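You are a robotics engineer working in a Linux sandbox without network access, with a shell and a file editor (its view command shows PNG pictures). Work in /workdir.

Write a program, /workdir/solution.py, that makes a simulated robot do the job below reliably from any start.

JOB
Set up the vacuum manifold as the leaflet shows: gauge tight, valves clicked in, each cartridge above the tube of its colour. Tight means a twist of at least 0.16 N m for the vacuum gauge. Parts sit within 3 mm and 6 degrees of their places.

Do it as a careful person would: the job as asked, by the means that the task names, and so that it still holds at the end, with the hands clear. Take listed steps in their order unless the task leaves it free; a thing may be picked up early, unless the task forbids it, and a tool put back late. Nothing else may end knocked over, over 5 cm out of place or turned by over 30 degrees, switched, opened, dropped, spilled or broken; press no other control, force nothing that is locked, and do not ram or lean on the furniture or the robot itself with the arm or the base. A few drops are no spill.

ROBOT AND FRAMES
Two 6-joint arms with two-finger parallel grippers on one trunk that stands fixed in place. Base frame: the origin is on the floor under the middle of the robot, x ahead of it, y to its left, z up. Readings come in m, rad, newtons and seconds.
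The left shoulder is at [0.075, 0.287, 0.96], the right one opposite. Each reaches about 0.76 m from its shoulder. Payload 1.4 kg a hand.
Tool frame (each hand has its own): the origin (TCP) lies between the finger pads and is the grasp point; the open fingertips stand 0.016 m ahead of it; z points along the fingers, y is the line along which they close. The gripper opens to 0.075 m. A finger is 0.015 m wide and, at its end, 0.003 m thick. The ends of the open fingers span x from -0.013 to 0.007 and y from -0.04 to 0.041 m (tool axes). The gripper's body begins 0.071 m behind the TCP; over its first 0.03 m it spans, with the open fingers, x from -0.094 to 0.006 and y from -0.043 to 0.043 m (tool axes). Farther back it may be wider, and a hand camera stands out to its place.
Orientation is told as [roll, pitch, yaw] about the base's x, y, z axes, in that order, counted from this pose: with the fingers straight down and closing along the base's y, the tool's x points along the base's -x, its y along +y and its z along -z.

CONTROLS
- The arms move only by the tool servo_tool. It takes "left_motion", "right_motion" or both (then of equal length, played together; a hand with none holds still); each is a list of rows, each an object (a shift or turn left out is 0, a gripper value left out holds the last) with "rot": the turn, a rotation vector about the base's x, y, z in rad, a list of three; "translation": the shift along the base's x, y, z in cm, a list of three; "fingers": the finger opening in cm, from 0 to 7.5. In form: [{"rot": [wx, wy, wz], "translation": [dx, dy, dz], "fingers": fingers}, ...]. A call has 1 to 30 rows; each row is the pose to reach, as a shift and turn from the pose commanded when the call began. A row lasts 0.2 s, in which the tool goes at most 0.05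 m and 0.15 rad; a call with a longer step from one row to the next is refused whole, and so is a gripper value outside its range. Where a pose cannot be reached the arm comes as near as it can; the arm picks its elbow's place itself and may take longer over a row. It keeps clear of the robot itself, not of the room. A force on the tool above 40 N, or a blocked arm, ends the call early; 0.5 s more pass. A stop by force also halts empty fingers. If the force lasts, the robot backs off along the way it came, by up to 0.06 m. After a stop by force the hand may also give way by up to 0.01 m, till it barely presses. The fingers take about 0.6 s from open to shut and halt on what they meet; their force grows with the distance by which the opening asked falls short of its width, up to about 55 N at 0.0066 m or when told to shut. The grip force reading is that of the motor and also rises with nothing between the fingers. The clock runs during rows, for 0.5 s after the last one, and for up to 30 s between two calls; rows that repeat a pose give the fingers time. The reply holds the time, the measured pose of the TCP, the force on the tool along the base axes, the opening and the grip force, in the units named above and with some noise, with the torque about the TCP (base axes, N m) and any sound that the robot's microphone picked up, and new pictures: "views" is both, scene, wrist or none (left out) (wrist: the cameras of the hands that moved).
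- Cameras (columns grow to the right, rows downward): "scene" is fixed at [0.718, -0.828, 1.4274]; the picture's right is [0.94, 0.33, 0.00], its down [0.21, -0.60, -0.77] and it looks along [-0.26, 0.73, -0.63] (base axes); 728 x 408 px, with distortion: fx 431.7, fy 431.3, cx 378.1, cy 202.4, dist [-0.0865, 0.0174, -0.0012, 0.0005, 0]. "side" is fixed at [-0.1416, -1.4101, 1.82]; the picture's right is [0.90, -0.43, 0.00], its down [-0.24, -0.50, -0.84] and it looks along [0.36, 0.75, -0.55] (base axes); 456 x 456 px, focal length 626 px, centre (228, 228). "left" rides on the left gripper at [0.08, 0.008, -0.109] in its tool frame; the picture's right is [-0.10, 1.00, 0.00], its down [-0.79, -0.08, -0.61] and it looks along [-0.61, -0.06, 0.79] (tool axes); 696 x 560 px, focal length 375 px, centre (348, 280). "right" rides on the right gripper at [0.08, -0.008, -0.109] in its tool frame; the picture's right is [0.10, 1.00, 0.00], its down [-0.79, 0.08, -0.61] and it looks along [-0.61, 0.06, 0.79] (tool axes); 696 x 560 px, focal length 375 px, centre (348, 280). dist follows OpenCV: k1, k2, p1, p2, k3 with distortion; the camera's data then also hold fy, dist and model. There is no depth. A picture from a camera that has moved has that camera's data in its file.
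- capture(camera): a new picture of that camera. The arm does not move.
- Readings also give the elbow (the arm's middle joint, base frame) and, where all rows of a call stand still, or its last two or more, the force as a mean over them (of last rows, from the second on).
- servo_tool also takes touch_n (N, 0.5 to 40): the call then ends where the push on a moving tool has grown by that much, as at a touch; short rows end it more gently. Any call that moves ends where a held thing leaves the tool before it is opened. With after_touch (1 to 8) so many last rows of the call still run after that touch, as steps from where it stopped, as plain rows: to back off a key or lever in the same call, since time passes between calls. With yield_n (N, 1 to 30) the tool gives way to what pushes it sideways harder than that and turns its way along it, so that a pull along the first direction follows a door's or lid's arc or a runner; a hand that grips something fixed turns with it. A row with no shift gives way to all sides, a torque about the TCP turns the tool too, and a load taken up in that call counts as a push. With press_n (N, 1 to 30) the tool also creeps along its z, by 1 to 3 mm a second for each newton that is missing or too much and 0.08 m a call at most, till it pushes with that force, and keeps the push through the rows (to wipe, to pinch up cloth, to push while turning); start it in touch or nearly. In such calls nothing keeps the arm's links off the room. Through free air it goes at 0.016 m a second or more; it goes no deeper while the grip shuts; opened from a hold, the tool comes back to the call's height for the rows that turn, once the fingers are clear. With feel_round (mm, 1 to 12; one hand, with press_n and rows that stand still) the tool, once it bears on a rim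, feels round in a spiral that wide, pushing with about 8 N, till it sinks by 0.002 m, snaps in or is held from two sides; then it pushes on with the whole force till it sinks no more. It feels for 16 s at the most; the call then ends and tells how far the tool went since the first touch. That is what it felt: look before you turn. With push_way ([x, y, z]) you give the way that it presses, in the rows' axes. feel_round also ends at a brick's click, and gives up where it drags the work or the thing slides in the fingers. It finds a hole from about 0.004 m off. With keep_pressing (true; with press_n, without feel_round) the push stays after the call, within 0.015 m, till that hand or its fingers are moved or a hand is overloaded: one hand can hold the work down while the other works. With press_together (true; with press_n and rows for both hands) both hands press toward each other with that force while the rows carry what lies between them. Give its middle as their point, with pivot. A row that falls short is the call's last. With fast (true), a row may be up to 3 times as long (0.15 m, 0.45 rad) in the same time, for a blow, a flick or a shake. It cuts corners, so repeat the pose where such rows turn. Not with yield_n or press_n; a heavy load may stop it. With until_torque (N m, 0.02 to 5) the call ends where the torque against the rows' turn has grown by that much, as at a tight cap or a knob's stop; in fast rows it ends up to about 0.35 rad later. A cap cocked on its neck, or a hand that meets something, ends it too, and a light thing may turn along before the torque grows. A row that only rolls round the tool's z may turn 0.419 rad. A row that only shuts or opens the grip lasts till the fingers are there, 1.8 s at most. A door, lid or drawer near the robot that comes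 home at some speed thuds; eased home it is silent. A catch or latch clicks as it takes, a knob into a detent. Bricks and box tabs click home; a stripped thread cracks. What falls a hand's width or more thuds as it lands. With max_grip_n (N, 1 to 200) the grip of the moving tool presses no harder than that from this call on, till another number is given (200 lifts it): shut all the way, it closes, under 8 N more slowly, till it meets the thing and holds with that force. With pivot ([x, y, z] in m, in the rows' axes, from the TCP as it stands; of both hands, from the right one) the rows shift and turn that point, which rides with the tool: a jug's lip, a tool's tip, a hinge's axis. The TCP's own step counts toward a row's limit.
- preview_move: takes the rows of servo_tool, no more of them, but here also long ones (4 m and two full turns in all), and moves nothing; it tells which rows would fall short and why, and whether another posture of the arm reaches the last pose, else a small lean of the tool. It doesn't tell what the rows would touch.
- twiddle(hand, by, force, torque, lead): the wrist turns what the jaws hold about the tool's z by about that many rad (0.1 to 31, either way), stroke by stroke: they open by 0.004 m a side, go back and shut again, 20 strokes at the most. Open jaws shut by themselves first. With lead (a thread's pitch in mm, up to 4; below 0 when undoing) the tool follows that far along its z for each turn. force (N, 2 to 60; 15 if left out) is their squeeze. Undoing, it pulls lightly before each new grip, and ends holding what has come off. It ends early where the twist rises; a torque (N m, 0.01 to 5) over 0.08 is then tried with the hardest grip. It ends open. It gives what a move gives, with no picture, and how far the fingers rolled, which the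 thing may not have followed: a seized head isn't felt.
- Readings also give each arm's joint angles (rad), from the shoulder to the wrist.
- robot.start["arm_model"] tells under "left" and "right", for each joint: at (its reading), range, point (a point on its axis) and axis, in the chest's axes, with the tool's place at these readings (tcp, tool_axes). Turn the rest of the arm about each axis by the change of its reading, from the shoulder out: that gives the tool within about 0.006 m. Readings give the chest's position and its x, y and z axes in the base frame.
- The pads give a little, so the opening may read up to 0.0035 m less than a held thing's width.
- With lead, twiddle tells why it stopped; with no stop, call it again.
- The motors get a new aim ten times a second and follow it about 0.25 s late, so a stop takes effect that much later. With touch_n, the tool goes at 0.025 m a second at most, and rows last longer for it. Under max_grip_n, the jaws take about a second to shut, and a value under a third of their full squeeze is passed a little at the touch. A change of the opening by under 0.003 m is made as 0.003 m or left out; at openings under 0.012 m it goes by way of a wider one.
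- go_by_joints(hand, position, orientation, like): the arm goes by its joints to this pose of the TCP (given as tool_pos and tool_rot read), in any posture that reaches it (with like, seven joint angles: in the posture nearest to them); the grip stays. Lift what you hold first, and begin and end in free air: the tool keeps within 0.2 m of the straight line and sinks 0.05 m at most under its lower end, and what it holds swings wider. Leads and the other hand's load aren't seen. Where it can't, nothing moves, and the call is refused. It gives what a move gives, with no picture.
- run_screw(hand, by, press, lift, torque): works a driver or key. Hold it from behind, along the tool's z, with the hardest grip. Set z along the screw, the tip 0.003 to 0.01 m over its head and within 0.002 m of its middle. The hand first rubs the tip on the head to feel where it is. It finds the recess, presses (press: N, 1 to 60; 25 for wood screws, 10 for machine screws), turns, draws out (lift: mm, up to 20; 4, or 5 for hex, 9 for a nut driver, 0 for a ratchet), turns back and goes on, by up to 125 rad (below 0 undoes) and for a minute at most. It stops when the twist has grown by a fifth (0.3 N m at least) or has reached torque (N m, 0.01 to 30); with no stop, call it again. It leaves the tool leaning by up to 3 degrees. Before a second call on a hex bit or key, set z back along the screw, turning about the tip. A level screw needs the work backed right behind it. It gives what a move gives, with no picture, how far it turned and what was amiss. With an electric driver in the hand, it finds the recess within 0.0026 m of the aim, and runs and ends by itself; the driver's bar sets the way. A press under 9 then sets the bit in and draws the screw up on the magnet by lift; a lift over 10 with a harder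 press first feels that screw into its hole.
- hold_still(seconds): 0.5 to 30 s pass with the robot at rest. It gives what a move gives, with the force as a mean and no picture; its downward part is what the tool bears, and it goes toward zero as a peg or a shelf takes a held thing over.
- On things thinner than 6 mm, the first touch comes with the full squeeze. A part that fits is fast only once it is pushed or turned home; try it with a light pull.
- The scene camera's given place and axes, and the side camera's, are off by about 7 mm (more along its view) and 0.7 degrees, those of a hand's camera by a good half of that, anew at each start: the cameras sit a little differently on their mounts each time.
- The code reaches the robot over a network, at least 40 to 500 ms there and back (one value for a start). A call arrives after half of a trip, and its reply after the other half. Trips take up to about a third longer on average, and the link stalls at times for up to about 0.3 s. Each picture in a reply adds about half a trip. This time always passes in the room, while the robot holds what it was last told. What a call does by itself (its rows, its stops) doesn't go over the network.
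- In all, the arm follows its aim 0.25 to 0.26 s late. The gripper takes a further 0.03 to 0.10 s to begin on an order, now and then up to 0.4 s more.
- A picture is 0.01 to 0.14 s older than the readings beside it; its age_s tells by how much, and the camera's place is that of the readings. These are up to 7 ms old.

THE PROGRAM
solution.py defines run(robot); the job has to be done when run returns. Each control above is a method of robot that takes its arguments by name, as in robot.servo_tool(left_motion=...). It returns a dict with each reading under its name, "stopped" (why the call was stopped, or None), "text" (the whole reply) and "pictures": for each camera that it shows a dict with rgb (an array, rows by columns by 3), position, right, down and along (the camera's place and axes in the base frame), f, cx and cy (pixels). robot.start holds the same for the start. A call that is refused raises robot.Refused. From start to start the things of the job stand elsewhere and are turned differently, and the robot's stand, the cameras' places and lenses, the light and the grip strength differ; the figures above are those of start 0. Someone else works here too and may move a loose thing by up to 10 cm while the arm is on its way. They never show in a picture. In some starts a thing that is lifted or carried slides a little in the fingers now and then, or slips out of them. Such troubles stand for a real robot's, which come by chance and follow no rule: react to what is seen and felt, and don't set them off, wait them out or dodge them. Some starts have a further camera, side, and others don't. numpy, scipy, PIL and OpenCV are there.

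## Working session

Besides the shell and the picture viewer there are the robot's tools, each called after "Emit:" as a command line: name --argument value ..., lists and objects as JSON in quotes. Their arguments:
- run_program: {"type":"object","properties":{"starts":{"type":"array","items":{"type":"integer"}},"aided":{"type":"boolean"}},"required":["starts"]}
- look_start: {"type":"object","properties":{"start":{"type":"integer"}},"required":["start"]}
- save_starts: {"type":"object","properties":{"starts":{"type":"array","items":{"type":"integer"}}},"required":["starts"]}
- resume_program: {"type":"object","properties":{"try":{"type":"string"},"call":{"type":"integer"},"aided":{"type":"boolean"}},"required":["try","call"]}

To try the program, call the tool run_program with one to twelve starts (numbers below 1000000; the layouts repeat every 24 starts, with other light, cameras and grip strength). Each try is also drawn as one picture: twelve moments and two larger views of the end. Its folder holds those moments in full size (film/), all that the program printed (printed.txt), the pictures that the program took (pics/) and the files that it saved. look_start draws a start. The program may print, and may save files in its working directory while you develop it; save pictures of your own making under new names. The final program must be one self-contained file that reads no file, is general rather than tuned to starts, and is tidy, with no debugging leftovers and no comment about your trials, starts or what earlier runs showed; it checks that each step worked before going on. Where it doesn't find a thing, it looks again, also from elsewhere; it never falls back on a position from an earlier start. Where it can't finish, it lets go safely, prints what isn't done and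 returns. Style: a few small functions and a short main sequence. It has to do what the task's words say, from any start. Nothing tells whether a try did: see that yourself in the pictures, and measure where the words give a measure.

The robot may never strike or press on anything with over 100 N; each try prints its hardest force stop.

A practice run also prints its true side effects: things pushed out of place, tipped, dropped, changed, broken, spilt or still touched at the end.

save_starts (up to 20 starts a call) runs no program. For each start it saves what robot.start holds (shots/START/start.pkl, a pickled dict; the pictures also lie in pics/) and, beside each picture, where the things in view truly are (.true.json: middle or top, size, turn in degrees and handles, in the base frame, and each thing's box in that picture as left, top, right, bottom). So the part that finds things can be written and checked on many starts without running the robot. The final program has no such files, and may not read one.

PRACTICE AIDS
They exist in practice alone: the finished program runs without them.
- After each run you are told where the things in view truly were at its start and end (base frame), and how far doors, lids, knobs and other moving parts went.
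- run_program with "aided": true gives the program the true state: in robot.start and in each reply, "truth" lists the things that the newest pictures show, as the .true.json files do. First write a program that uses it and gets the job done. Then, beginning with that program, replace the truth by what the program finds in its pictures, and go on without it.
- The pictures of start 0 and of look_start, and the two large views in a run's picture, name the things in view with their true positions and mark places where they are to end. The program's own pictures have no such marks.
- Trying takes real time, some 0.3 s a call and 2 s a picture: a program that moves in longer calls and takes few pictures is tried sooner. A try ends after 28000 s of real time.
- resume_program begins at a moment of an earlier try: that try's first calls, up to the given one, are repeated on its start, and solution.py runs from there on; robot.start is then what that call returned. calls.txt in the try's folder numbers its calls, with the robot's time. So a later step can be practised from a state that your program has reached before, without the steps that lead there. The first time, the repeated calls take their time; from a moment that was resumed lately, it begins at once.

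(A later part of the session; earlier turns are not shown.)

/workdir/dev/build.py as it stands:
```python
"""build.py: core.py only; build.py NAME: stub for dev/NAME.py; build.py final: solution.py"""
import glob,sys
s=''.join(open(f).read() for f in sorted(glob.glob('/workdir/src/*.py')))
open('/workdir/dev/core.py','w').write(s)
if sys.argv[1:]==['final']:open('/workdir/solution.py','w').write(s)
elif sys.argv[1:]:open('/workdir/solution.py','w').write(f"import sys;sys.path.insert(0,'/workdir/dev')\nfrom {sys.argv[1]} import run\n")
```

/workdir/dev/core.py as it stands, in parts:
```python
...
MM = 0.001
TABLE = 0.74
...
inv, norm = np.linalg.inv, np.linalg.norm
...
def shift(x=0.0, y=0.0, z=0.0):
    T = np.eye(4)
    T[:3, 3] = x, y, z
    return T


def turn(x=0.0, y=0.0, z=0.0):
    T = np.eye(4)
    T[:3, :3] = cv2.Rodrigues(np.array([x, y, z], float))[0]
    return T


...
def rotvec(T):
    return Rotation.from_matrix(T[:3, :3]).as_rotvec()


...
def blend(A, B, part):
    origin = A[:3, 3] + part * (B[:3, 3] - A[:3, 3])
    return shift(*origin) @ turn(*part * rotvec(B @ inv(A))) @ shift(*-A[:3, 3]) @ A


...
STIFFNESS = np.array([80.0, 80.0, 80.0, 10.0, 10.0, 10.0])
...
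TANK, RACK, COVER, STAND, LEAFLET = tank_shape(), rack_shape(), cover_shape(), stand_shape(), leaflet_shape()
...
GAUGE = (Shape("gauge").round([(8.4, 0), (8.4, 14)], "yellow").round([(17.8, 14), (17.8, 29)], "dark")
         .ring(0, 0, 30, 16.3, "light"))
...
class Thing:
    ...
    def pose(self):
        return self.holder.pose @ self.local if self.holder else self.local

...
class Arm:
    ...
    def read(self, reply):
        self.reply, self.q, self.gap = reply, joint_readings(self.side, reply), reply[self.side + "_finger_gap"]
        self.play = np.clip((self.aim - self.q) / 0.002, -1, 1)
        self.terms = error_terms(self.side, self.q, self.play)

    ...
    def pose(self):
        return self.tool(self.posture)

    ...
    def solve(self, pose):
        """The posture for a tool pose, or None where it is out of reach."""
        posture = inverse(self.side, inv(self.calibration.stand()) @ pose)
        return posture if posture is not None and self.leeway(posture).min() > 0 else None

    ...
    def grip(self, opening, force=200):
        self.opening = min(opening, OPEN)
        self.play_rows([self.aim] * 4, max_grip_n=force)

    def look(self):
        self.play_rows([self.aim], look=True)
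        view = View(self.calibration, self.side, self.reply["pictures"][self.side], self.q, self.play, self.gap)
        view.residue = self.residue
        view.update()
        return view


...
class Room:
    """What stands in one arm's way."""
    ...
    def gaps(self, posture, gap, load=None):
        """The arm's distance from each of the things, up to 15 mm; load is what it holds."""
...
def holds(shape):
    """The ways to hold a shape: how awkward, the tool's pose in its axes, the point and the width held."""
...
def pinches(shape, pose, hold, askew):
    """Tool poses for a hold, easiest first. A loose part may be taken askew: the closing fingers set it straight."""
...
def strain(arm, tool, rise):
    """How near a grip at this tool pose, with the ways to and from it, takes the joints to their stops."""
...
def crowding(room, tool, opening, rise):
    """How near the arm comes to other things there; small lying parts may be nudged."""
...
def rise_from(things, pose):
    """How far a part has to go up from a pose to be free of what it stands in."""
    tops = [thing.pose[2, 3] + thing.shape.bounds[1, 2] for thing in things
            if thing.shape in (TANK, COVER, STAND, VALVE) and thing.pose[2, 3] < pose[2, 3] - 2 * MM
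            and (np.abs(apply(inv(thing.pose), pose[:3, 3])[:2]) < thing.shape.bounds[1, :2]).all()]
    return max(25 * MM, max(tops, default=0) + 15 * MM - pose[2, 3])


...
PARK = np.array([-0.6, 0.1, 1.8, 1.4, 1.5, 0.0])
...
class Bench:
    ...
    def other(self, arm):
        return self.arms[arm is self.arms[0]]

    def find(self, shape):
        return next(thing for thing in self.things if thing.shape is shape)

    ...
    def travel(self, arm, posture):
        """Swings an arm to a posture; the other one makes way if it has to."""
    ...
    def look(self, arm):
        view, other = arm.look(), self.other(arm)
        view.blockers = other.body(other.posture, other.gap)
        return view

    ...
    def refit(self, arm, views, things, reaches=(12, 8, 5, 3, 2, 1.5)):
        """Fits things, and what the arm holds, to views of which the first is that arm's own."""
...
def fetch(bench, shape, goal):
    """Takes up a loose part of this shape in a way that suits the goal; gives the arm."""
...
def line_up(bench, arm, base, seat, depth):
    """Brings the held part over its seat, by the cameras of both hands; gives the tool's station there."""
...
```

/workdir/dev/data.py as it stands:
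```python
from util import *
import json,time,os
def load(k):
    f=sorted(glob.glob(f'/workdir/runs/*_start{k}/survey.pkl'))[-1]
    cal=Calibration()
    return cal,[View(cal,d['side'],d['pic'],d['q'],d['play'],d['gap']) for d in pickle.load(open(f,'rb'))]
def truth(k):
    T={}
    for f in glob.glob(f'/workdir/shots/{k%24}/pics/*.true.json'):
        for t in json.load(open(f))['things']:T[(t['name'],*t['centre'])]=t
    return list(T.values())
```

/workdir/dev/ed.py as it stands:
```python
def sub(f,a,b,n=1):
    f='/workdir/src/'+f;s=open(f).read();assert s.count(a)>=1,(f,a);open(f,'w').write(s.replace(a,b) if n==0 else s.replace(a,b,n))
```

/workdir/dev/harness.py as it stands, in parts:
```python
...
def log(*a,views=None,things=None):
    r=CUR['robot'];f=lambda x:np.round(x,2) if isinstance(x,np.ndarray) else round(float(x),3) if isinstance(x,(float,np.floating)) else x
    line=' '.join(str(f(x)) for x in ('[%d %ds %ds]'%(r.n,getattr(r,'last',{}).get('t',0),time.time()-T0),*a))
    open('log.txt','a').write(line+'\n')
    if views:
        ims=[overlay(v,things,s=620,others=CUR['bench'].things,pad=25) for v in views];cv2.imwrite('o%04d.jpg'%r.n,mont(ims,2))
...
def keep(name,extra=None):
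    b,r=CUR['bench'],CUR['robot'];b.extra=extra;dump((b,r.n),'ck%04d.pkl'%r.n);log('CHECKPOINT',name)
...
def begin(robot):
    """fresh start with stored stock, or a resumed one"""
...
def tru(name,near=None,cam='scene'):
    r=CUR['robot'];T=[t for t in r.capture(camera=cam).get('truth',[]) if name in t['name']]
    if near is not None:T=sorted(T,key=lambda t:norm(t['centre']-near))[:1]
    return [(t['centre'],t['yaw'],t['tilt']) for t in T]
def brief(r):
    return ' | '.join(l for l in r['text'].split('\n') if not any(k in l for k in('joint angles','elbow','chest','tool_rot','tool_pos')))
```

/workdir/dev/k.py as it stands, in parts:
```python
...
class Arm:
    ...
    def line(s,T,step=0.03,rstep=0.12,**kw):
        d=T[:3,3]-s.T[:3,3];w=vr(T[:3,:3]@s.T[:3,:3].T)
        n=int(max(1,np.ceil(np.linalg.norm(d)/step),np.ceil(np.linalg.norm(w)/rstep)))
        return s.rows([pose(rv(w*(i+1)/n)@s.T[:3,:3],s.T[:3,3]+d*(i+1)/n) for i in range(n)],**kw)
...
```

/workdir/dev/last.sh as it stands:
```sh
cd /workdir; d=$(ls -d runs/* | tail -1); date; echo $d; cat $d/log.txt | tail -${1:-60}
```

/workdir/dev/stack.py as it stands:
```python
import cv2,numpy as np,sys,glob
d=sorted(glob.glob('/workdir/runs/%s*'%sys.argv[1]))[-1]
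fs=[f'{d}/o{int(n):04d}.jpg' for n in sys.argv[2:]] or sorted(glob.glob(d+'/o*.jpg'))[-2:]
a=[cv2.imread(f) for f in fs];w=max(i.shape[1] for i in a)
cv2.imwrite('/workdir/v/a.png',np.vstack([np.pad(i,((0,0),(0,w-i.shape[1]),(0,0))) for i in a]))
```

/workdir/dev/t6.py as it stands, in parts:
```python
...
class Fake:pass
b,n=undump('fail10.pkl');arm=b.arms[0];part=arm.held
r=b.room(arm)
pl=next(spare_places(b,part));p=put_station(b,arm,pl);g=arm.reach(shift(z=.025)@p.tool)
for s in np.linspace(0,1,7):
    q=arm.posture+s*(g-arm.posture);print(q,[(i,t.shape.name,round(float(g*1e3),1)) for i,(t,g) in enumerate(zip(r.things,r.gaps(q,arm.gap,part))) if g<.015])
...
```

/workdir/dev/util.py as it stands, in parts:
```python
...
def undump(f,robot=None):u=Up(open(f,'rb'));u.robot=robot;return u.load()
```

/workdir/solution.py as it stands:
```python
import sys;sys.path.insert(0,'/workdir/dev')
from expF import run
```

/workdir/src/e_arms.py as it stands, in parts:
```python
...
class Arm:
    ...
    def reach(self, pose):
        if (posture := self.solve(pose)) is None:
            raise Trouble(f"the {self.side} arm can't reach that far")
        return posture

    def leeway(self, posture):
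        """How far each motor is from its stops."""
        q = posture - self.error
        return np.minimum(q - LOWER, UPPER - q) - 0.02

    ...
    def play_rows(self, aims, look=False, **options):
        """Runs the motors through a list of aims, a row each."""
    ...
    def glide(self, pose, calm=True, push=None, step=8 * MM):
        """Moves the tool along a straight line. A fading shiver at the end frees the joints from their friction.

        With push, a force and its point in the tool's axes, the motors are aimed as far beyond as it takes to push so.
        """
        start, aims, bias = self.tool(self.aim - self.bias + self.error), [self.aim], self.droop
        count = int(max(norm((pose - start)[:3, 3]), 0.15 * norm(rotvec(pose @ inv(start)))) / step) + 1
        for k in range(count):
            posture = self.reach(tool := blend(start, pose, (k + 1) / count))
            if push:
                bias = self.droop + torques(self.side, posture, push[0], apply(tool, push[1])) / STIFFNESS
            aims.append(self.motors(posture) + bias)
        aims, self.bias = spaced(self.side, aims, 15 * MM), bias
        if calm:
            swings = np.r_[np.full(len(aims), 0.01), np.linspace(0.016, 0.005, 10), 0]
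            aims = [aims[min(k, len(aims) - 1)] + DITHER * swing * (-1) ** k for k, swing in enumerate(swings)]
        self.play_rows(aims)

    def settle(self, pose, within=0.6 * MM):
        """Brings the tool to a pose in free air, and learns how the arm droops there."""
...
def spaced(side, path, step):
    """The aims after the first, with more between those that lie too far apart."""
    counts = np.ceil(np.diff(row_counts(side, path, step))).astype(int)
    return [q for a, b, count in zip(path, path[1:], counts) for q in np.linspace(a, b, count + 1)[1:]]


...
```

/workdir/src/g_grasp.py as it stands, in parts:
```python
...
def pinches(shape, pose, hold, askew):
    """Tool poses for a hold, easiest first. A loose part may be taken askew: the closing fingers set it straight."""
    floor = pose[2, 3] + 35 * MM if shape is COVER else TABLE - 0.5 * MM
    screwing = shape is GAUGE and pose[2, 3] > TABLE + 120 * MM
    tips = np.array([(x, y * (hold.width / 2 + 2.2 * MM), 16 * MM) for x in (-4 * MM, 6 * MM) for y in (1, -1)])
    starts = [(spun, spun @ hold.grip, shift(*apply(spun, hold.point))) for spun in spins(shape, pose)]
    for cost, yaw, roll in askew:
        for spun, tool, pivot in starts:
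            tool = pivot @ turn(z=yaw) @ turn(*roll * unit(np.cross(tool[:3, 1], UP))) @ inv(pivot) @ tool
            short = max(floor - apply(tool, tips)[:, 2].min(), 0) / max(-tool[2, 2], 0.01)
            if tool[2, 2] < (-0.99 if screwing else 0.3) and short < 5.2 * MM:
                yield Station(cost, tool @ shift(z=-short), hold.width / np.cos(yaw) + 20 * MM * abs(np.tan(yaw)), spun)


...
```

Emit:
resume_program --try "022_start10" --call 202 --aided true

```text
start 10: the program crashed; ended at 682 s after 58 calls; force stops 0; side effects: none; picture: runs/023_start10/film.png
truly, at the start (base frame, m): collection rack middle [0.381, 0.114, 0.786], turned -96.0 degrees; manifold cover middle [0.537, 0.405, 0.765], turned -93.0 degrees; collection tube middle [0.495, -0.24, 0.783], turned -90.0 degrees; sorbent cartridge middle [0.61, -0.104, 0.748], turned -25.0 degrees; collection tube middle [0.495, -0.12, 0.783], turned -90.0 degrees; sorbent cartridge middle [0.366, -0.142, 0.748], turned -41.0 degrees; collection tube middle [0.495, -0.28, 0.783], turned -90.0 degrees; sorbent cartridge middle [0.632, -0.178, 0.748], turned 13.0 degrees; collection tube middle [0.495, -0.16, 0.783], turned -90.0 degrees; sorbent cartridge middle [0.404, -0.049, 0.748], turned -45.0 degrees; collection tube middle [0.495, -0.2, 0.783], turned -90.0 degrees; sorbent cartridge middle [0.404, -0.356, 0.748], turned 0.0 degrees; vacuum gauge middle [0.397, 0.381, 0.755], turned -71.0 degrees; flow valve middle [0.496, -0.331, 0.747], turned 158.0 degrees; flow valve middle [0.637, 0.086, 0.747], turned -24.0 degrees; flow valve middle [0.593, -0.364, 0.747], turned 9.0 degrees
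truly, at the end (base frame, m): collection rack middle [0.396, 0.1, 0.797], turned -91.0 degrees; manifold cover middle [0.396, 0.098, 0.848], turned -90.0 degrees; collection tube middle [0.397, 0.16, 0.794], turned -28.0 degrees; sorbent cartridge middle [0.61, -0.104, 0.748], turned -25.0 degrees; collection tube middle [0.397, 0.131, 0.794], turned -60.0 degrees; sorbent cartridge middle [0.366, -0.142, 0.748], turned -41.0 degrees; collection tube middle [0.396, 0.101, 0.794], turned -29.0 degrees; sorbent cartridge middle [0.632, -0.178, 0.748], turned 13.0 degrees; collection tube middle [0.395, 0.07, 0.794], turned -60.0 degrees; sorbent cartridge middle [0.372, 0.445, 0.748], turned 105.0 degrees; collection tube middle [0.395, 0.04, 0.794], turned -62.0 degrees; sorbent cartridge middle [0.404, -0.356, 0.748], turned 0.0 degrees; vacuum gauge middle [0.432, 0.354, 0.755], turned 45.0 degrees; flow valve middle [0.496, -0.331, 0.747], turned 158.0 degrees; flow valve middle [0.637, 0.086, 0.747], turned -24.0 degrees; flow valve middle [0.593, -0.364, 0.747], turned 9.0 degrees
from /workdir/runs/022_start10/ck0202.pkl
Traceback (most recent call last):
  File "/workdir/dev/expF.py", line 4, in run
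    arm=fetch(b,GAUGE,cover.pose@seat);core.keep('held')
  File "/workdir/dev/core.py", line 1323, in fetch
    raise Trouble(f"no grip on the {shape.name} suits its place")
core.Trouble: no grip on the gauge suits its place
```

```bash
cd /workdir/dev; export OMP_NUM_THREADS=1; cat ../runs/023*/log.txt | grep -v settle; cat > t7.py <<'E'
from harness import *
b,_=undump('../runs/022_start10/ck0202.pkl')
cover=b.find(COVER);goal=cover.pose@shift(.11,0,.042);print(goal[:3,3])
rooms=[b.room(a,PARK) for a in b.arms]
for h in holds(GAUGE):
  if abs(h.grip[2,2])>.99:
    for room in rooms:
        print(rise_from(room.things,goal))
        for way in list(pinches(GAUGE,goal,h,ASKEW[:1]))[::3]:
            print(room.arm.side,strain(room.arm,way.tool,.025),crowding(room,way.tool,.05,.025),room.arm.solve(way.tool))
E
python3 t7.py
```

```text
[202 550s 980s] plan gauge left 0.296 [ 0.  0. 22.] 0.02 0.138
[205 559s 994s] spot 0.947 131 [-0.57  0.12  0.02] [0. 0. 0.]
[208 566s 1005s] grip 34.6 [ 0.19 -0.55  0.81]
[210 569s 1012s] in hand 34.6 0.657 168 [ 1.12 -0.12  0.71] [ 0.26  0.93 -0.05]
[216 583s 1041s] set down gauge [0.44 0.34 0.75]
[216 583s 1042s] plan gauge left 0.256 [ 0.  0. 22.] 0.082 0.076
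[219 591s 1053s] spot 0.692 145 [-0.97 -0.36  0.02] [-0.  0. -0.]
[222 598s 1064s] grip 34.6 [0.14 0.65 0.24]
[224 600s 1072s] in hand 34.6 0.743 178 [ 1.39  0.07 -0.72] [-0.05  0.9   0.01]
[230 614s 1100s] set down gauge [0.44 0.34 0.75]
[230 614s 1101s] plan gauge left 0.332 [ 0.  0. 22.] 0.02 0.19
[233 621s 1113s] spot 0.96 133 [ 0.27 -2.09  0.02] [ 0.  0. -0.]
[236 628s 1123s] grip 34.6 [ 0.36  0.36 -0.28]
[238 630s 1131s] in hand 34.6 0.591 173 [ 0.88  0.08 -0.97] [-0.35  0.85  0.08]
[244 645s 1159s] set down gauge [0.44 0.34 0.75]
[244 645s 1160s] plan gauge left 0.256 [ 0.  0. 22.] 0.082 0.076
[247 653s 1172s] spot 0.709 145 [-0.32  0.94  0.01] [ 0.  0. -0.]
[252 666s 1189s] grip 34.6 [-0.16  0.61  0.69]
[254 669s 1195s] in hand 34.6 0.776 177 [ 0.95 -0.11 -0.63] [ 0.4   0.52 -0.17]
[260 682s 1216s] set down gauge [0.44 0.34 0.75]
[ 0.3884 -0.0225  0.8647]
0.025
left inf inf None
left inf inf None
left inf inf None
left inf inf [0.6698 0.8581 0.9696 1.3202 1.5647 1.4164]
left inf inf None
left inf inf None
left inf inf None
left inf inf [ 0.8531  0.8276  1.0215  1.2976  1.5636 -1.5419]
0.025
right inf inf None
right 1.4552244283266875 0.001861555786866254 [0.5912 0.7126 1.2227 1.214  1.5666 1.4154]
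right 172.29779153099926 0.22222222222228474 [0.6276 0.8544 0.9766 1.3182 1.5663 0.6664]
right inf inf [ 0.6936  0.914   0.8684  1.3665  1.5658 -0.053 ]
right 24.32182912889567 0.0 [ 0.7571  0.8358  1.0084  1.3043  1.5654 -0.7749]
right 1.3001650142037897 0.0 [ 0.7867  0.6898  1.2592  1.1994  1.5652 -1.5307]
right inf inf None
right inf inf None
```

```bash
cd /workdir/dev; export OMP_NUM_THREADS=1; python3 - <<'E'
from ed import sub
sub('g_grasp.py','''            if tool[2, 2] < (-0.99 if screwing else 0.3) and short < 5.2 * MM:''','''            if tool[2, 2] < 0.3 and short < 5.2 * MM:''')
sub('g_grasp.py','''    screwing = shape is GAUGE and pose[2, 3] > TABLE + 120 * MM
''','')
sub('e_arms.py','''        """Moves the tool along a straight line. A fading shiver at the end frees the joints from their friction.

        With push, a force and its point in the tool's axes, the motors are aimed as far beyond as it takes to push so.
        """
        start, aims, bias = self.tool(self.aim - self.bias + self.error), [self.aim], self.droop
        count = int(max(norm((pose - start)[:3, 3]), 0.15 * norm(rotvec(pose @ inv(start)))) / step) + 1
        for k in range(count):
            posture = self.reach(tool := blend(start, pose, (k + 1) / count))
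''','''        """Moves the tool along a straight line."""
        start = self.tool(self.aim - self.bias + self.error)
        count = int(max(norm((pose - start)[:3, 3]), 0.15 * norm(rotvec(pose @ inv(start)))) / step) + 1
        self.trace([blend(start, pose, (k + 1) / count) for k in range(count)], calm, push)

    def trace(self, poses, calm=True, push=None, **options):
        """Moves the tool through poses. A fading shiver at the end frees the joints from their friction.

        With push, a force and its point in the tool's axes, the motors are aimed as far beyond as it takes to push so.
        """
        aims, bias = [self.aim], self.droop
        for tool in poses:
            posture = self.reach(tool)
''')
sub('e_arms.py','''        self.play_rows(aims)

    def settle''','''        self.play_rows(aims, **options)

    def settle''')
sub('e_arms.py','spaced(self.side, aims, 15 * MM)','spaced(self.side, aims, 30 * MM)')
E
cat > expF.py <<'E'
from harness import *
def about(axis,a,tool):return shift(*axis)@turn(z=a)@shift(*-axis)@tool
def span(b,arm,axis,tool):
    room=b.room(arm);room=Room(arm,[t for t in room.things if t.shape is not GAUGE],[])
    def ok(a):
        q=arm.solve(about(axis,a,tool));return q is not None and arm.leeway(q).min()>.15 and room.gaps(q,.045).min()>.002
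    return [list(itertools.takewhile(ok,w*np.arange(0,1.6,.1)))[-1] for w in (1,-1)]
def run(robot):
    b=begin(robot);cover=b.find(COVER);seat=shift(.11,0,.042);r=CUR['robot']
    arm=fetch(b,GAUGE,cover.pose@seat);core.keep('held')
    put=line_up(b,arm,cover,seat,.0085);core.keep('lined',put)
    for h in .0095,.007,.005,.003:
        arm.glide(shift(z=h)@put.tool,step=.004);log(h,(arm.held.pose-put.part)[:3,3]*1e3,tru('gauge'),tru('cover'))
    core.keep('lowered',put)
    b.travel(b.other(arm),PARK)
    axis=put.part[:3,3];hi,lo=span(b,arm,axis,put.tool);log(hi,lo,put.tool[:3,2]);a0=0;h=(arm.held.pose-put.part)[2,3]
    arm.grip(0,8)
    for k in range(8):
        arm.trace([about(axis,a,shift(z=h)@put.tool) for a in np.arange(a0,lo-.01,-.1)],False,(np.array([0,0,-2.]),np.zeros(3)))
        want=about(axis,lo,put.tool)
        log('stroke',(arm.pose-want)[:3,3]*1e3,rotvec(arm.pose@inv(want)),arm.gap*1e3,brief(arm.reply));log(tru('gauge'),tru('cover'))
        h=(arm.pose-want)[2,3]
        arm.glide(shift(z=h)@want,False);arm.grip(.046)
        arm.trace([about(axis,a,shift(z=h)@put.tool) for a in np.arange(lo,hi+.01,.1)]);a0=hi
        log(tru('gauge'),(arm.pose-about(axis,hi,put.tool))[:3,3]*1e3)
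        arm.grip(0,8);core.keep('stroke',(put,hi,lo,h))
E
python3 build.py expF
```

```text
(no output)
```

Emit:
resume_program --try "022_start10" --call 202 --aided true

```text
start 10: the program crashed; ended at 570 s after 9 calls; force stops 0; side effects: none; picture: runs/024_start10/film.png
truly, at the start (base frame, m): collection rack middle [0.381, 0.114, 0.786], turned -96.0 degrees; manifold cover middle [0.537, 0.405, 0.765], turned -93.0 degrees; collection tube middle [0.495, -0.24, 0.783], turned -90.0 degrees; sorbent cartridge middle [0.61, -0.104, 0.748], turned -25.0 degrees; collection tube middle [0.495, -0.12, 0.783], turned -90.0 degrees; sorbent cartridge middle [0.366, -0.142, 0.748], turned -41.0 degrees; collection tube middle [0.495, -0.28, 0.783], turned -90.0 degrees; sorbent cartridge middle [0.632, -0.178, 0.748], turned 13.0 degrees; collection tube middle [0.495, -0.16, 0.783], turned -90.0 degrees; sorbent cartridge middle [0.404, -0.049, 0.748], turned -45.0 degrees; collection tube middle [0.495, -0.2, 0.783], turned -90.0 degrees; sorbent cartridge middle [0.404, -0.356, 0.748], turned 0.0 degrees; vacuum gauge middle [0.397, 0.381, 0.755], turned -71.0 degrees; flow valve middle [0.496, -0.331, 0.747], turned 158.0 degrees; flow valve middle [0.637, 0.086, 0.747], turned -24.0 degrees; flow valve middle [0.593, -0.364, 0.747], turned 9.0 degrees
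truly, at the end (base frame, m): collection rack middle [0.396, 0.1, 0.797], turned -91.0 degrees; manifold cover middle [0.396, 0.098, 0.848], turned -90.0 degrees; collection tube middle [0.397, 0.16, 0.794], turned -28.0 degrees; sorbent cartridge middle [0.61, -0.104, 0.748], turned -25.0 degrees; collection tube middle [0.397, 0.131, 0.794], turned -60.0 degrees; sorbent cartridge middle [0.366, -0.142, 0.748], turned -41.0 degrees; collection tube middle [0.396, 0.101, 0.794], turned -29.0 degrees; sorbent cartridge middle [0.632, -0.178, 0.748], turned 13.0 degrees; collection tube middle [0.395, 0.07, 0.794], turned -60.0 degrees; sorbent cartridge middle [0.365, 0.524, 0.748], turned 75.0 degrees; collection tube middle [0.395, 0.04, 0.794], turned -62.0 degrees; sorbent cartridge middle [0.404, -0.356, 0.748], turned 0.0 degrees; vacuum gauge middle [0.352, 0.467, 0.755], turned 91.0 degrees; flow valve middle [0.496, -0.331, 0.747], turned 158.0 degrees; flow valve middle [0.637, 0.086, 0.747], turned -24.0 degrees; flow valve middle [0.593, -0.364, 0.747], turned 9.0 degrees
from /workdir/runs/022_start10/ck0202.pkl
STOP 211 stopped in row 5 (left hand): the held thing left the tool; the commanded pose is now the measured one
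Traceback (most recent call last):
  File "/workdir/dev/expF.py", line 11, in run
    put=line_up(b,arm,cover,seat,.0085);core.keep('lined',put)
  File "/workdir/dev/core.py", line 1339, in line_up
    bench.travel(arm, coming[0])
    ~~~~~~~~~~~~^^^^^^^^^^^^^^^^
  File "/workdir/dev/core.py", line 1155, in travel
    arm.follow(way)
    ~~~~~~~~~~^^^^^
  File "/workdir/dev/core.py", line 854, in follow
    self.play_rows(paced(self.side, [self.aim] + [self.motors(posture) + self.droop for posture in postures]))
    ~~~~~~~~~~~~~~^^^^^^^^^^^^^^^^^^^^^^^^^^^^^^^^^^^^^^^^^^^^^^^^^^^^^^^^^^^^^^^^^^^^^^^^^^^^^^^^^^^^^^^^^^^^
  File "/workdir/dev/core.py", line 849, in play_rows
    raise Trouble(f"the {self.side} arm was stopped: {reply['stopped']}")
core.Trouble: the left arm was stopped: stopped in row 5 (left hand): the held thing left the tool; the commanded pose is now the measured one
```

```bash
cd /workdir; bash dev/last.sh 250 | cut -c1-420
```

```text
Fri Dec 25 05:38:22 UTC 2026
runs/024_start10
[202 550s 2s] plan gauge left 0.405 [ 0.  0. 22.] 0.184 0.125
[204 558s 10s]   settle [4.62 2.28 6.88]
[205 559s 13s] spot 0.707 152 [-1.17 -0.82  0.03] [-0.  0. -0.]
[207 564s 19s]   settle [0.07 0.1  0.36]
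[208 566s 22s] grip 34.3 [-0.01  0.66  0.35]
[210 568s 28s] in hand 34.3 0.754 186 [ 1.42  0.13 -1.4 ] [-0.13 -0.37  0.06]
[210 568s 28s] CHECKPOINT held
```

```bash
cd /workdir; tail -12 runs/024*/calls.txt | cut -c1-300; ls runs/024*/film runs/024*/pics; python3 dev/stack.py 024
```

```text
200 547.2 s servo_tool
201 549.0 s servo_tool
202 550.9 s servo_tool
203 555.2 s servo_tool
204 558.3 s servo_tool
205 559.2 s servo_tool
206 560.7 s servo_tool
207 564.3 s servo_tool
208 566.0 s servo_tool
209 567.5 s servo_tool
210 568.4 s servo_tool
211 570.4 s servo_tool
runs/024_start10/film:
00_549s.png
01_549s.png
02_549s.png
03_549s.png
04_549s.png
05_549s.png
06_570s.png
07_570s.png
08_570s.png
09_570s.png
10_570s.png
11_570s.png

runs/024_start10/pics:
248_left.json
248_left.png
253_left.json
253_left.png
```

View /workdir/runs/024_start10/film.png

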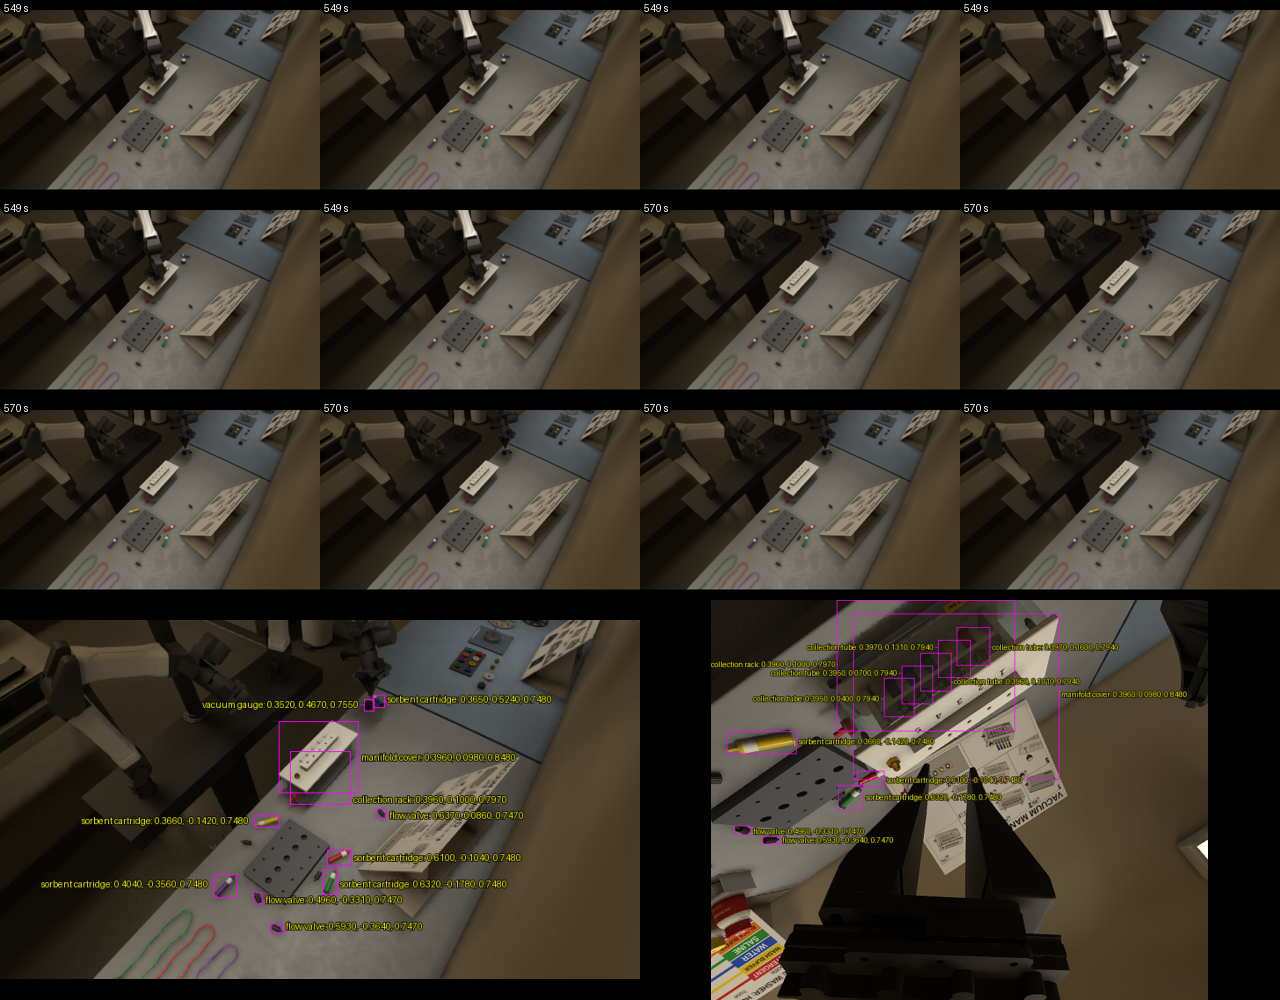

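View /workdir/v/a.png

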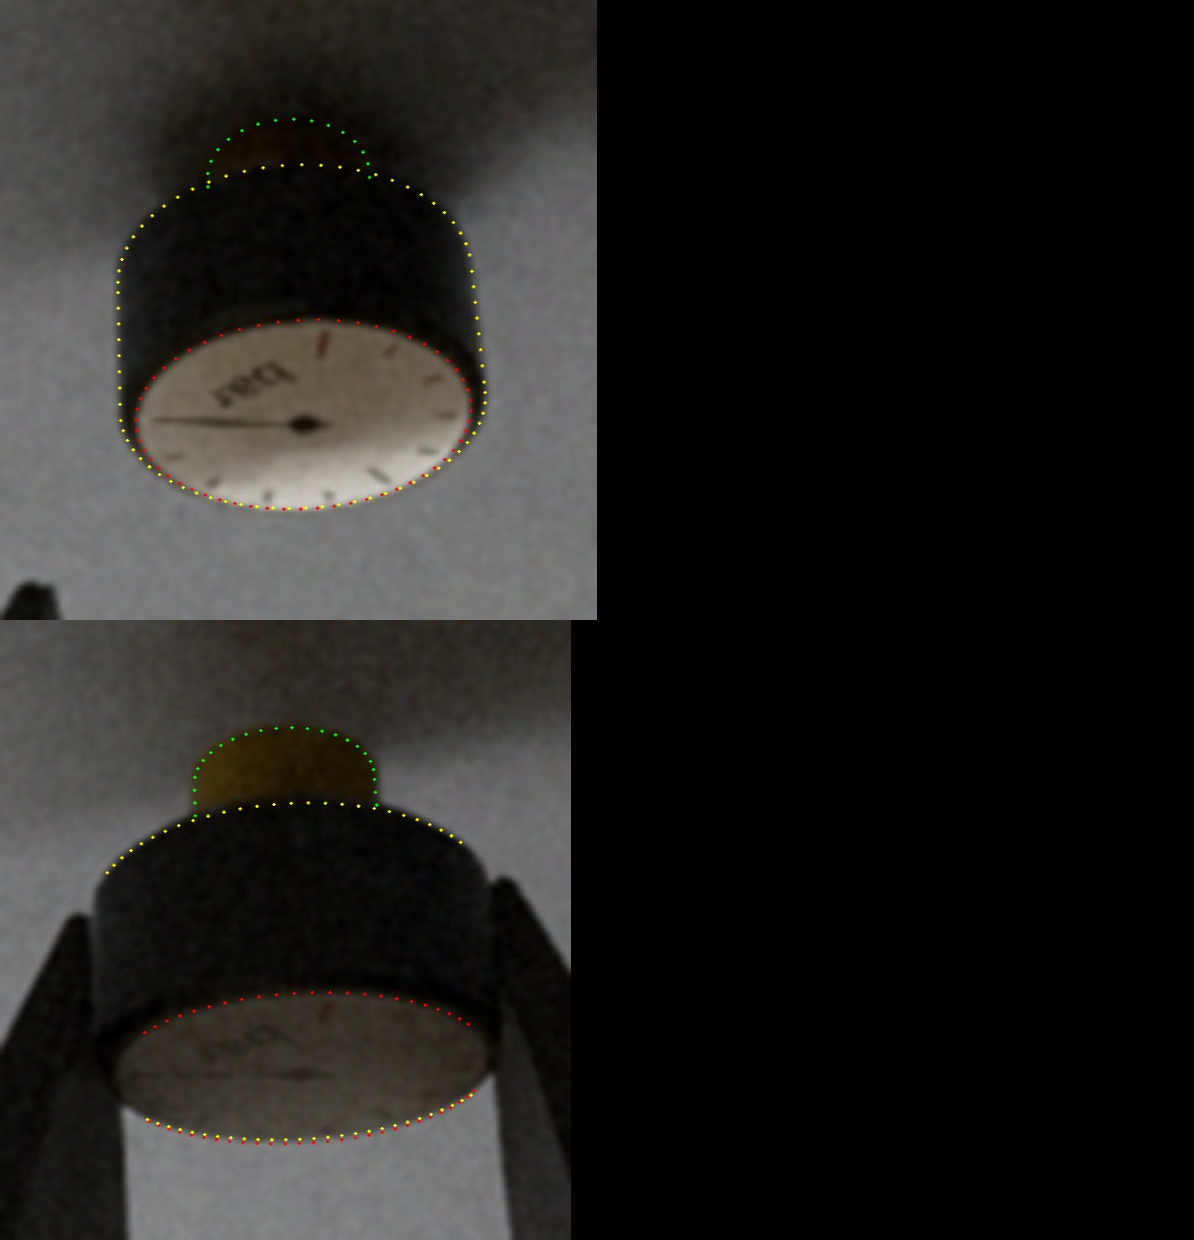

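```bash
cd /workdir/dev; export OMP_NUM_THREADS=1; python3 - <<'E'
s=open('expF.py').read()
s=s.replace("    arm=fetch(b,GAUGE,cover.pose@seat);core.keep('held')\n","""    arm=b.arms[0]
    for k in range(3):
        arm.read(r.hold_still(seconds=2));b.refit(arm,v:=[b.look(arm)],[]);log(arm.gap*1e3,arm.held.local[:3,3]*1e3,arm.held.local[:3,2],brief(arm.reply)[:300])
""")
open('expF.py','w').write(s)
E
```

```text
(no output)
```

Emit:
resume_program --try "024_start10" --call 210 --aided true

```text
start 10: the program ran to its end; ended at 775 s after 100 calls; force stops 0; side effects: vm gauge is still touched; picture: runs/025_start10/film.png
truly, at the start (base frame, m): collection rack middle [0.381, 0.114, 0.786], turned -96.0 degrees; manifold cover middle [0.537, 0.405, 0.765], turned -93.0 degrees; collection tube middle [0.495, -0.24, 0.783], turned -90.0 degrees; sorbent cartridge middle [0.61, -0.104, 0.748], turned -25.0 degrees; collection tube middle [0.495, -0.12, 0.783], turned -90.0 degrees; sorbent cartridge middle [0.366, -0.142, 0.748], turned -41.0 degrees; collection tube middle [0.495, -0.28, 0.783], turned -90.0 degrees; sorbent cartridge middle [0.632, -0.178, 0.748], turned 13.0 degrees; collection tube middle [0.495, -0.16, 0.783], turned -90.0 degrees; sorbent cartridge middle [0.404, -0.049, 0.748], turned -45.0 degrees; collection tube middle [0.495, -0.2, 0.783], turned -90.0 degrees; sorbent cartridge middle [0.404, -0.356, 0.748], turned 0.0 degrees; vacuum gauge middle [0.397, 0.381, 0.755], turned -71.0 degrees; flow valve middle [0.496, -0.331, 0.747], turned 158.0 degrees; flow valve middle [0.637, 0.086, 0.747], turned -24.0 degrees; flow valve middle [0.593, -0.364, 0.747], turned 9.0 degrees
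truly, at the end (base frame, m): collection rack middle [0.396, 0.1, 0.797], turned -91.0 degrees; manifold cover middle [0.395, 0.098, 0.848], turned -91.0 degrees; sorbent cartridge middle [0.61, -0.104, 0.748], turned -25.0 degrees; sorbent cartridge middle [0.366, -0.142, 0.748], turned -41.0 degrees; sorbent cartridge middle [0.632, -0.178, 0.748], turned 13.0 degrees; sorbent cartridge middle [0.372, 0.445, 0.748], turned 105.0 degrees; sorbent cartridge middle [0.404, -0.356, 0.748], turned 0.0 degrees; vacuum gauge middle [0.394, -0.012, 0.88], turned 61.0 degrees; flow valve middle [0.496, -0.331, 0.747], turned 158.0 degrees; flow valve middle [0.637, 0.086, 0.747], turned -24.0 degrees; flow valve middle [0.593, -0.364, 0.747], turned 9.0 degrees; flow valve middle [0.36, -0.228, 0.747], turned -155.0 degrees; flow valve middle [0.594, -0.19, 0.747], turned -85.0 degrees; manifold tank middle [0.395, 0.084, 0.794], turned -91.0 degrees; parts holder middle [0.495, -0.2, 0.75], turned -90.0 degrees; leaflet middle [0.803, 0.084, 0.873], turned -99.0 degrees
from /workdir/runs/024_start10/ck0210.pkl
```

```bash
cd /workdir; bash dev/last.sh 250 | cut -c1-420
```

```text
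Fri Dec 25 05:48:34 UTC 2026
runs/025_start10
[212 572s 36s] 34.3 [11.48  0.19 24.59] [-0.49 -0.   -0.87] t: 572.2 | left_ft_force: [-0.3, 0.2, -1.3] | left_mean force: [0.09, 0.01, -0.89] | left_wrist_torque: [0.01, -0.05, -0.01] | left_finger_gap: 0.0343 | left_grasp_force: 55.0 | right_ft_force: [-0.1, -0.2, 0.1] | right_mean force: [-0.21, 0.73, 0.11] | right_wrist_torque: [0.0, 0.05, -0.02] | right
[214 576s 44s] 34.3 [11.52  0.23 24.48] [-0.49 -0.   -0.87] t: 576.0 | left_ft_force: [-0.5, 0.2, -0.2] | left_mean force: [0.19, -0.22, -0.45] | left_wrist_torque: [0.03, 0.01, -0.01] | left_finger_gap: 0.0343 | left_grasp_force: 55.1 | right_ft_force: [-0.1, 0.1, -0.7] | right_mean force: [0.02, 0.33, 0.17] | right_wrist_torque: [0.0, 0.02, 0.0] | right_fi
[216 579s 53s] 34.3 [11.44  0.03 24.62] [-0.49  0.   -0.87] t: 579.8 | left_ft_force: [0.0, -0.1, -1.4] | left_mean force: [0.21, -0.28, -0.94] | left_wrist_torque: [-0.01, -0.03, 0.04] | left_finger_gap: 0.0343 | left_grasp_force: 54.9 | right_ft_force: [-0.1, -0.3, -0.1] | right_mean force: [0.07, 0.63, 0.08] | right_wrist_torque: [-0.01, 0.04, -0.01] | ri
[218 587s 70s]   settle [-0.19  1.   -1.17]
[221 593s 86s] line up 0.795 0.708 [-0.56 -0.74 -2.79] [-0.04  0.6   0.13] [1.2  1.18 0.75 1.24 2.42 0.85]
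[222 596s 93s]   settle [ 0.53  1.46 -0.8 ]
[223 599s 99s]   settle [-0.24 -0.74 -0.83]
[224 602s 105s]   settle [-1.16 -0.8   0.72]
[224 602s 105s] CHECKPOINT lined
[227 0s 116s] 0.009 [-0.81  0.04  9.25] [([0.394, -0.013, 0.888], -148.0, 1)] [([0.396, 0.098, 0.848], -90.0, 0)]
[230 0s 128s] 0.007 [-0.18 -0.17  7.75] [([0.395, -0.012, 0.887], -148.0, 1)] [([0.396, 0.098, 0.848], -90.0, 0)]
[233 0s 140s] 0.005 [0.14 0.54 4.75] [([0.395, -0.012, 0.884], -148.0, 0)] [([0.396, 0.098, 0.848], -91.0, 0)]
[236 0s 154s] 0.003 [-0.44  0.38  4.64] [([0.394, -0.012, 0.884], -148.0, 0)] [([0.396, 0.098, 0.849], -91.0, 0)]
[236 0s 154s] CHECKPOINT lowered
[237 622s 166s] 1.5 -0.6 [-0.02 -0.49 -0.87]
[239 626s 176s] stroke [-0.61 -0.06  3.84] [ 0.01 -0.01  0.  ] 35.0 t: 626.1 | left_ft_force: [-2.5, 2.8, -0.2] | left_wrist_torque: [-0.03, -0.1, 0.08] | left_finger_gap: 0.035 | left_grasp_force: 8.9 | right_ft_force: [-0.2, 1.1, -0.3] | right_wrist_torque: [-0.04, 0.0, -0.03] | right_finger_gap: 0.0216 | right_grasp_force: 0.1 | left joints allow a turn about the tool's z of: [0.524, -3.665]
[241 0s 180s] [([0.394, -0.012, 0.883], 178.0, 0)] [([0.396, 0.098, 0.848], -91.0, 0)]
[246 0s 196s] [([0.394, -0.012, 0.883], 178.0, 0)] [ 1.11 -1.48  7.01]
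[247 640s 200s] CHECKPOINT stroke
[248 645s 214s] stroke [-0.79 -0.12  5.19] [ 0.01 -0.    0.  ] 35.0 t: 645.5 | left_ft_force: [-3.6, 2.3, 1.2] | left_wrist_torque: [-0.07, -0.07, 0.04] | left_finger_gap: 0.035 | left_grasp_force: 11.1 | right_ft_force: [0.0, 0.3, 0.3] | right_wrist_torque: [0.0, 0.01, -0.02] | right_finger_gap: 0.0216 | right_grasp_force: 0.0 | left joints allow a turn about the tool's z of: [0.524, -3.665]
[250 0s 218s] [([0.394, -0.012, 0.883], 59.0, 0)] [([0.396, 0.098, 0.848], -91.0, 0)]
[255 0s 234s] [([0.394, -0.012, 0.883], 59.0, 0)] [-0.15 -1.29  8.31]
[256 659s 239s] CHECKPOINT stroke
[257 664s 253s] stroke [-0.59 -0.09  6.8 ] [ 0.01 -0.01  0.01] 35.3 t: 664.7 | left_ft_force: [1.0, -0.8, 0.6] | left_wrist_torque: [0.0, 0.01, 0.02] | left_finger_gap: 0.0353 | left_grasp_force: 6.7 | right_ft_force: [-0.8, -0.1, 0.4] | right_wrist_torque: [0.01, -0.04, 0.01] | right_finger_gap: 0.0216 | right_grasp_force: 0.1 | left joints allow a turn about the tool's z of: [0.524, -3.665]
[259 0s 257s] [([0.394, -0.012, 0.882], -61.0, 0)] [([0.396, 0.098, 0.848], -91.0, 0)]
[264 0s 271s] [([0.394, -0.012, 0.882], -61.0, 0)] [ 1.44 -0.87  8.41]
[265 678s 276s] CHECKPOINT stroke
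[266 683s 290s] stroke [-1.15 -0.19  6.86] [ 0.01 -0.    0.  ] 34.8 t: 683.7 | left_ft_force: [-2.3, 0.8, 0.9] | left_wrist_torque: [0.02, 0.0, 0.06] | left_finger_gap: 0.0348 | left_grasp_force: 8.6 | right_ft_force: [-0.5, -1.1, -0.6] | right_wrist_torque: [0.0, 0.02, 0.0] | right_finger_gap: 0.0216 | right_grasp_force: 0.0 | left joints allow a turn about the tool's z of: [0.524, -1.222]
[268 0s 293s] [([0.394, -0.012, 0.882], 179.0, 0)] [([0.395, 0.098, 0.848], -91.0, 0)]
[273 0s 309s] [([0.394, -0.012, 0.882], 179.0, 0)] [ 2.11  0.21 10.15]
[274 697s 313s] CHECKPOINT stroke
[275 702s 324s] stroke [-2.   -0.86  8.47] [ 0. -0.  0.] 34.8 t: 702.9 | left_ft_force: [-1.2, 0.3, 0.8] | left_wrist_torque: [-0.01, 0.03, 0.02] | left_finger_gap: 0.0348 | left_grasp_force: 11.0 | right_ft_force: [0.1, 0.3, -0.2] | right_wrist_torque: [0.0, 0.02, -0.03] | right_finger_gap: 0.0216 | right_grasp_force: 0.1 | left joints allow a turn about the tool's z of: [0.524, -1.222]
[277 0s 328s] [([0.394, -0.012, 0.881], 60.0, 0)] [([0.395, 0.098, 0.848], -91.0, 0)]
[282 0s 343s] [([0.394, -0.012, 0.881], 60.0, 0)] [ 1.72 -1.23 10.65]
[283 716s 348s] CHECKPOINT stroke
[284 722s 361s] stroke [-1.46 -0.7   8.77] [ 0. -0.  0.] 35.0 t: 722.1 | left_ft_force: [-4.4, 1.3, 0.1] | left_wrist_torque: [0.02, -0.06, 0.06] | left_finger_gap: 0.035 | left_grasp_force: 11.0 | right_ft_force: [0.9, 0.2, 0.7] | right_wrist_torque: [0.01, 0.01, -0.02] | right_finger_gap: 0.0216 | right_grasp_force: 0.1 | left joints allow a turn about the tool's z of: [0.524, -1.047]
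[286 0s 364s] [([0.394, -0.012, 0.881], -60.0, 0)] [([0.395, 0.098, 0.848], -91.0, 0)]
[291 0s 380s] [([0.394, -0.012, 0.881], -61.0, 0)] [ 1.07 -0.57 10.21]
[292 736s 386s] CHECKPOINT stroke
[293 741s 403s] stroke [-1.49 -0.77  9.07] [ 0.01 -0.   -0.  ] 34.8 t: 741.2 | left_ft_force: [-3.1, 1.6, -0.3] | left_wrist_torque: [-0.06, -0.04, 0.06] | left_finger_gap: 0.0348 | left_grasp_force: 7.9 | right_ft_force: [-0.3, 0.5, -0.2] | right_wrist_torque: [-0.05, -0.04, 0.03] | right_finger_gap: 0.0216 | right_grasp_force: 0.0 | left joints allow a turn about the tool's z of: [0.524, -1.047]
[295 0s 407s] [([0.394, -0.012, 0.88], 180.0, 0)] [([0.395, 0.098, 0.848], -91.0, 0)]
[300 0s 423s] [([0.394, -0.012, 0.88], 180.0, 0)] [ 0.16 -1.29 11.38]
[301 755s 428s] CHECKPOINT stroke
[302 760s 446s] stroke [-0.73  0.05 10.46] [ 0.01 -0.    0.  ] 35.0 t: 760.5 | left_ft_force: [2.3, -1.6, 2.5] | left_wrist_torque: [0.03, 0.0, 0.06] | left_finger_gap: 0.035 | left_grasp_force: 6.7 | right_ft_force: [0.1, 0.3, 0.0] | right_wrist_torque: [-0.01, -0.02, 0.0] | right_finger_gap: 0.0216 | right_grasp_force: 0.1 | left joints allow a turn about the tool's z of: [0.524, -1.047]
[304 0s 450s] [([0.394, -0.012, 0.88], 61.0, 0)] [([0.395, 0.098, 0.848], -91.0, 0)]
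[309 0s 466s] [([0.394, -0.012, 0.88], 61.0, 0)] [-0.97 -1.58 13.56]
[310 774s 470s] CHECKPOINT stroke
```

```bash
cd /workdir/dev; export OMP_NUM_THREADS=1; cat > expG.py <<'E'
from expF import *
def run(robot):
    b=begin(robot);r=CUR['robot'];put,hi,lo,h=b.extra;arm=b.arms[0];axis=put.part[:3,3]
    arm.grip(.046);arm.settle(about(axis,hi,put.tool));log(tru('gauge'),(arm.pose-about(axis,hi,put.tool))[:3,3]*1e3);a=hi
    def step(d):
        nonlocal a
        arm.trace([about(axis,a-d*k/3,put.tool) for k in (1,2,3)],False);a-=d
        want=about(axis,a,put.tool);x=arm.reply
        s=[l for l in x['text'].split('\n') if 'sound' in l or 'heard' in l]
        log('%.2f'%a,'lag',(arm.pose-want)[:3,3]*1e3,np.degrees(rotvec(arm.pose@inv(want))),'tq',x['left_wrist_torque'],'F',x['left_grasp_force'],'dq',(arm.aim-arm.q-arm.droop)*STIFFNESS,s,tru('gauge')[0][1:])
    for f,n in (5,6),(8,3),(12,3),(18,3):
        arm.grip(0,f);log('grip',f)
        for k in range(n):step(.13)
    core.keep('tight',(put,hi,lo,a))
E
python3 build.py expG
```

```text
(no output)
```

Emit:
resume_program --try "025_start10" --call 310 --aided true

```text
start 10: the program ran to its end; ended at 818 s after 39 calls; force stops 0; side effects: vm gauge is still touched; picture: runs/026_start10/film.png
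truly, at the start (base frame, m): collection rack middle [0.381, 0.114, 0.786], turned -96.0 degrees; manifold cover middle [0.537, 0.405, 0.765], turned -93.0 degrees; collection tube middle [0.495, -0.24, 0.783], turned -90.0 degrees; sorbent cartridge middle [0.61, -0.104, 0.748], turned -25.0 degrees; collection tube middle [0.495, -0.12, 0.783], turned -90.0 degrees; sorbent cartridge middle [0.366, -0.142, 0.748], turned -41.0 degrees; collection tube middle [0.495, -0.28, 0.783], turned -90.0 degrees; sorbent cartridge middle [0.632, -0.178, 0.748], turned 13.0 degrees; collection tube middle [0.495, -0.16, 0.783], turned -90.0 degrees; sorbent cartridge middle [0.404, -0.049, 0.748], turned -45.0 degrees; collection tube middle [0.495, -0.2, 0.783], turned -90.0 degrees; sorbent cartridge middle [0.404, -0.356, 0.748], turned 0.0 degrees; vacuum gauge middle [0.397, 0.381, 0.755], turned -71.0 degrees; flow valve middle [0.496, -0.331, 0.747], turned 158.0 degrees; flow valve middle [0.637, 0.086, 0.747], turned -24.0 degrees; flow valve middle [0.593, -0.364, 0.747], turned 9.0 degrees
truly, at the end (base frame, m): collection rack middle [0.396, 0.1, 0.797], turned -91.0 degrees; manifold cover middle [0.395, 0.098, 0.849], turned -91.0 degrees; sorbent cartridge middle [0.61, -0.104, 0.748], turned -25.0 degrees; sorbent cartridge middle [0.366, -0.142, 0.748], turned -41.0 degrees; sorbent cartridge middle [0.632, -0.178, 0.748], turned 13.0 degrees; sorbent cartridge middle [0.372, 0.445, 0.748], turned 105.0 degrees; sorbent cartridge middle [0.404, -0.356, 0.748], turned 0.0 degrees; vacuum gauge middle [0.393, -0.012, 0.88], turned -48.0 degrees; flow valve middle [0.496, -0.331, 0.747], turned 158.0 degrees; flow valve middle [0.637, 0.086, 0.747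], turned -24.0 degrees; flow valve middle [0.593, -0.364, 0.747], turned 9.0 degrees; flow valve middle [0.36, -0.228, 0.747], turned -155.0 degrees; flow valve middle [0.594, -0.19, 0.747], turned -85.0 degrees; manifold tank middle [0.395, 0.084, 0.794], turned -91.0 degrees; parts holder middle [0.495, -0.2, 0.75], turned -90.0 degrees; leaflet middle [0.803, 0.084, 0.873], turned -99.0 degrees
from /workdir/runs/025_start10/ck0310.pkl
```

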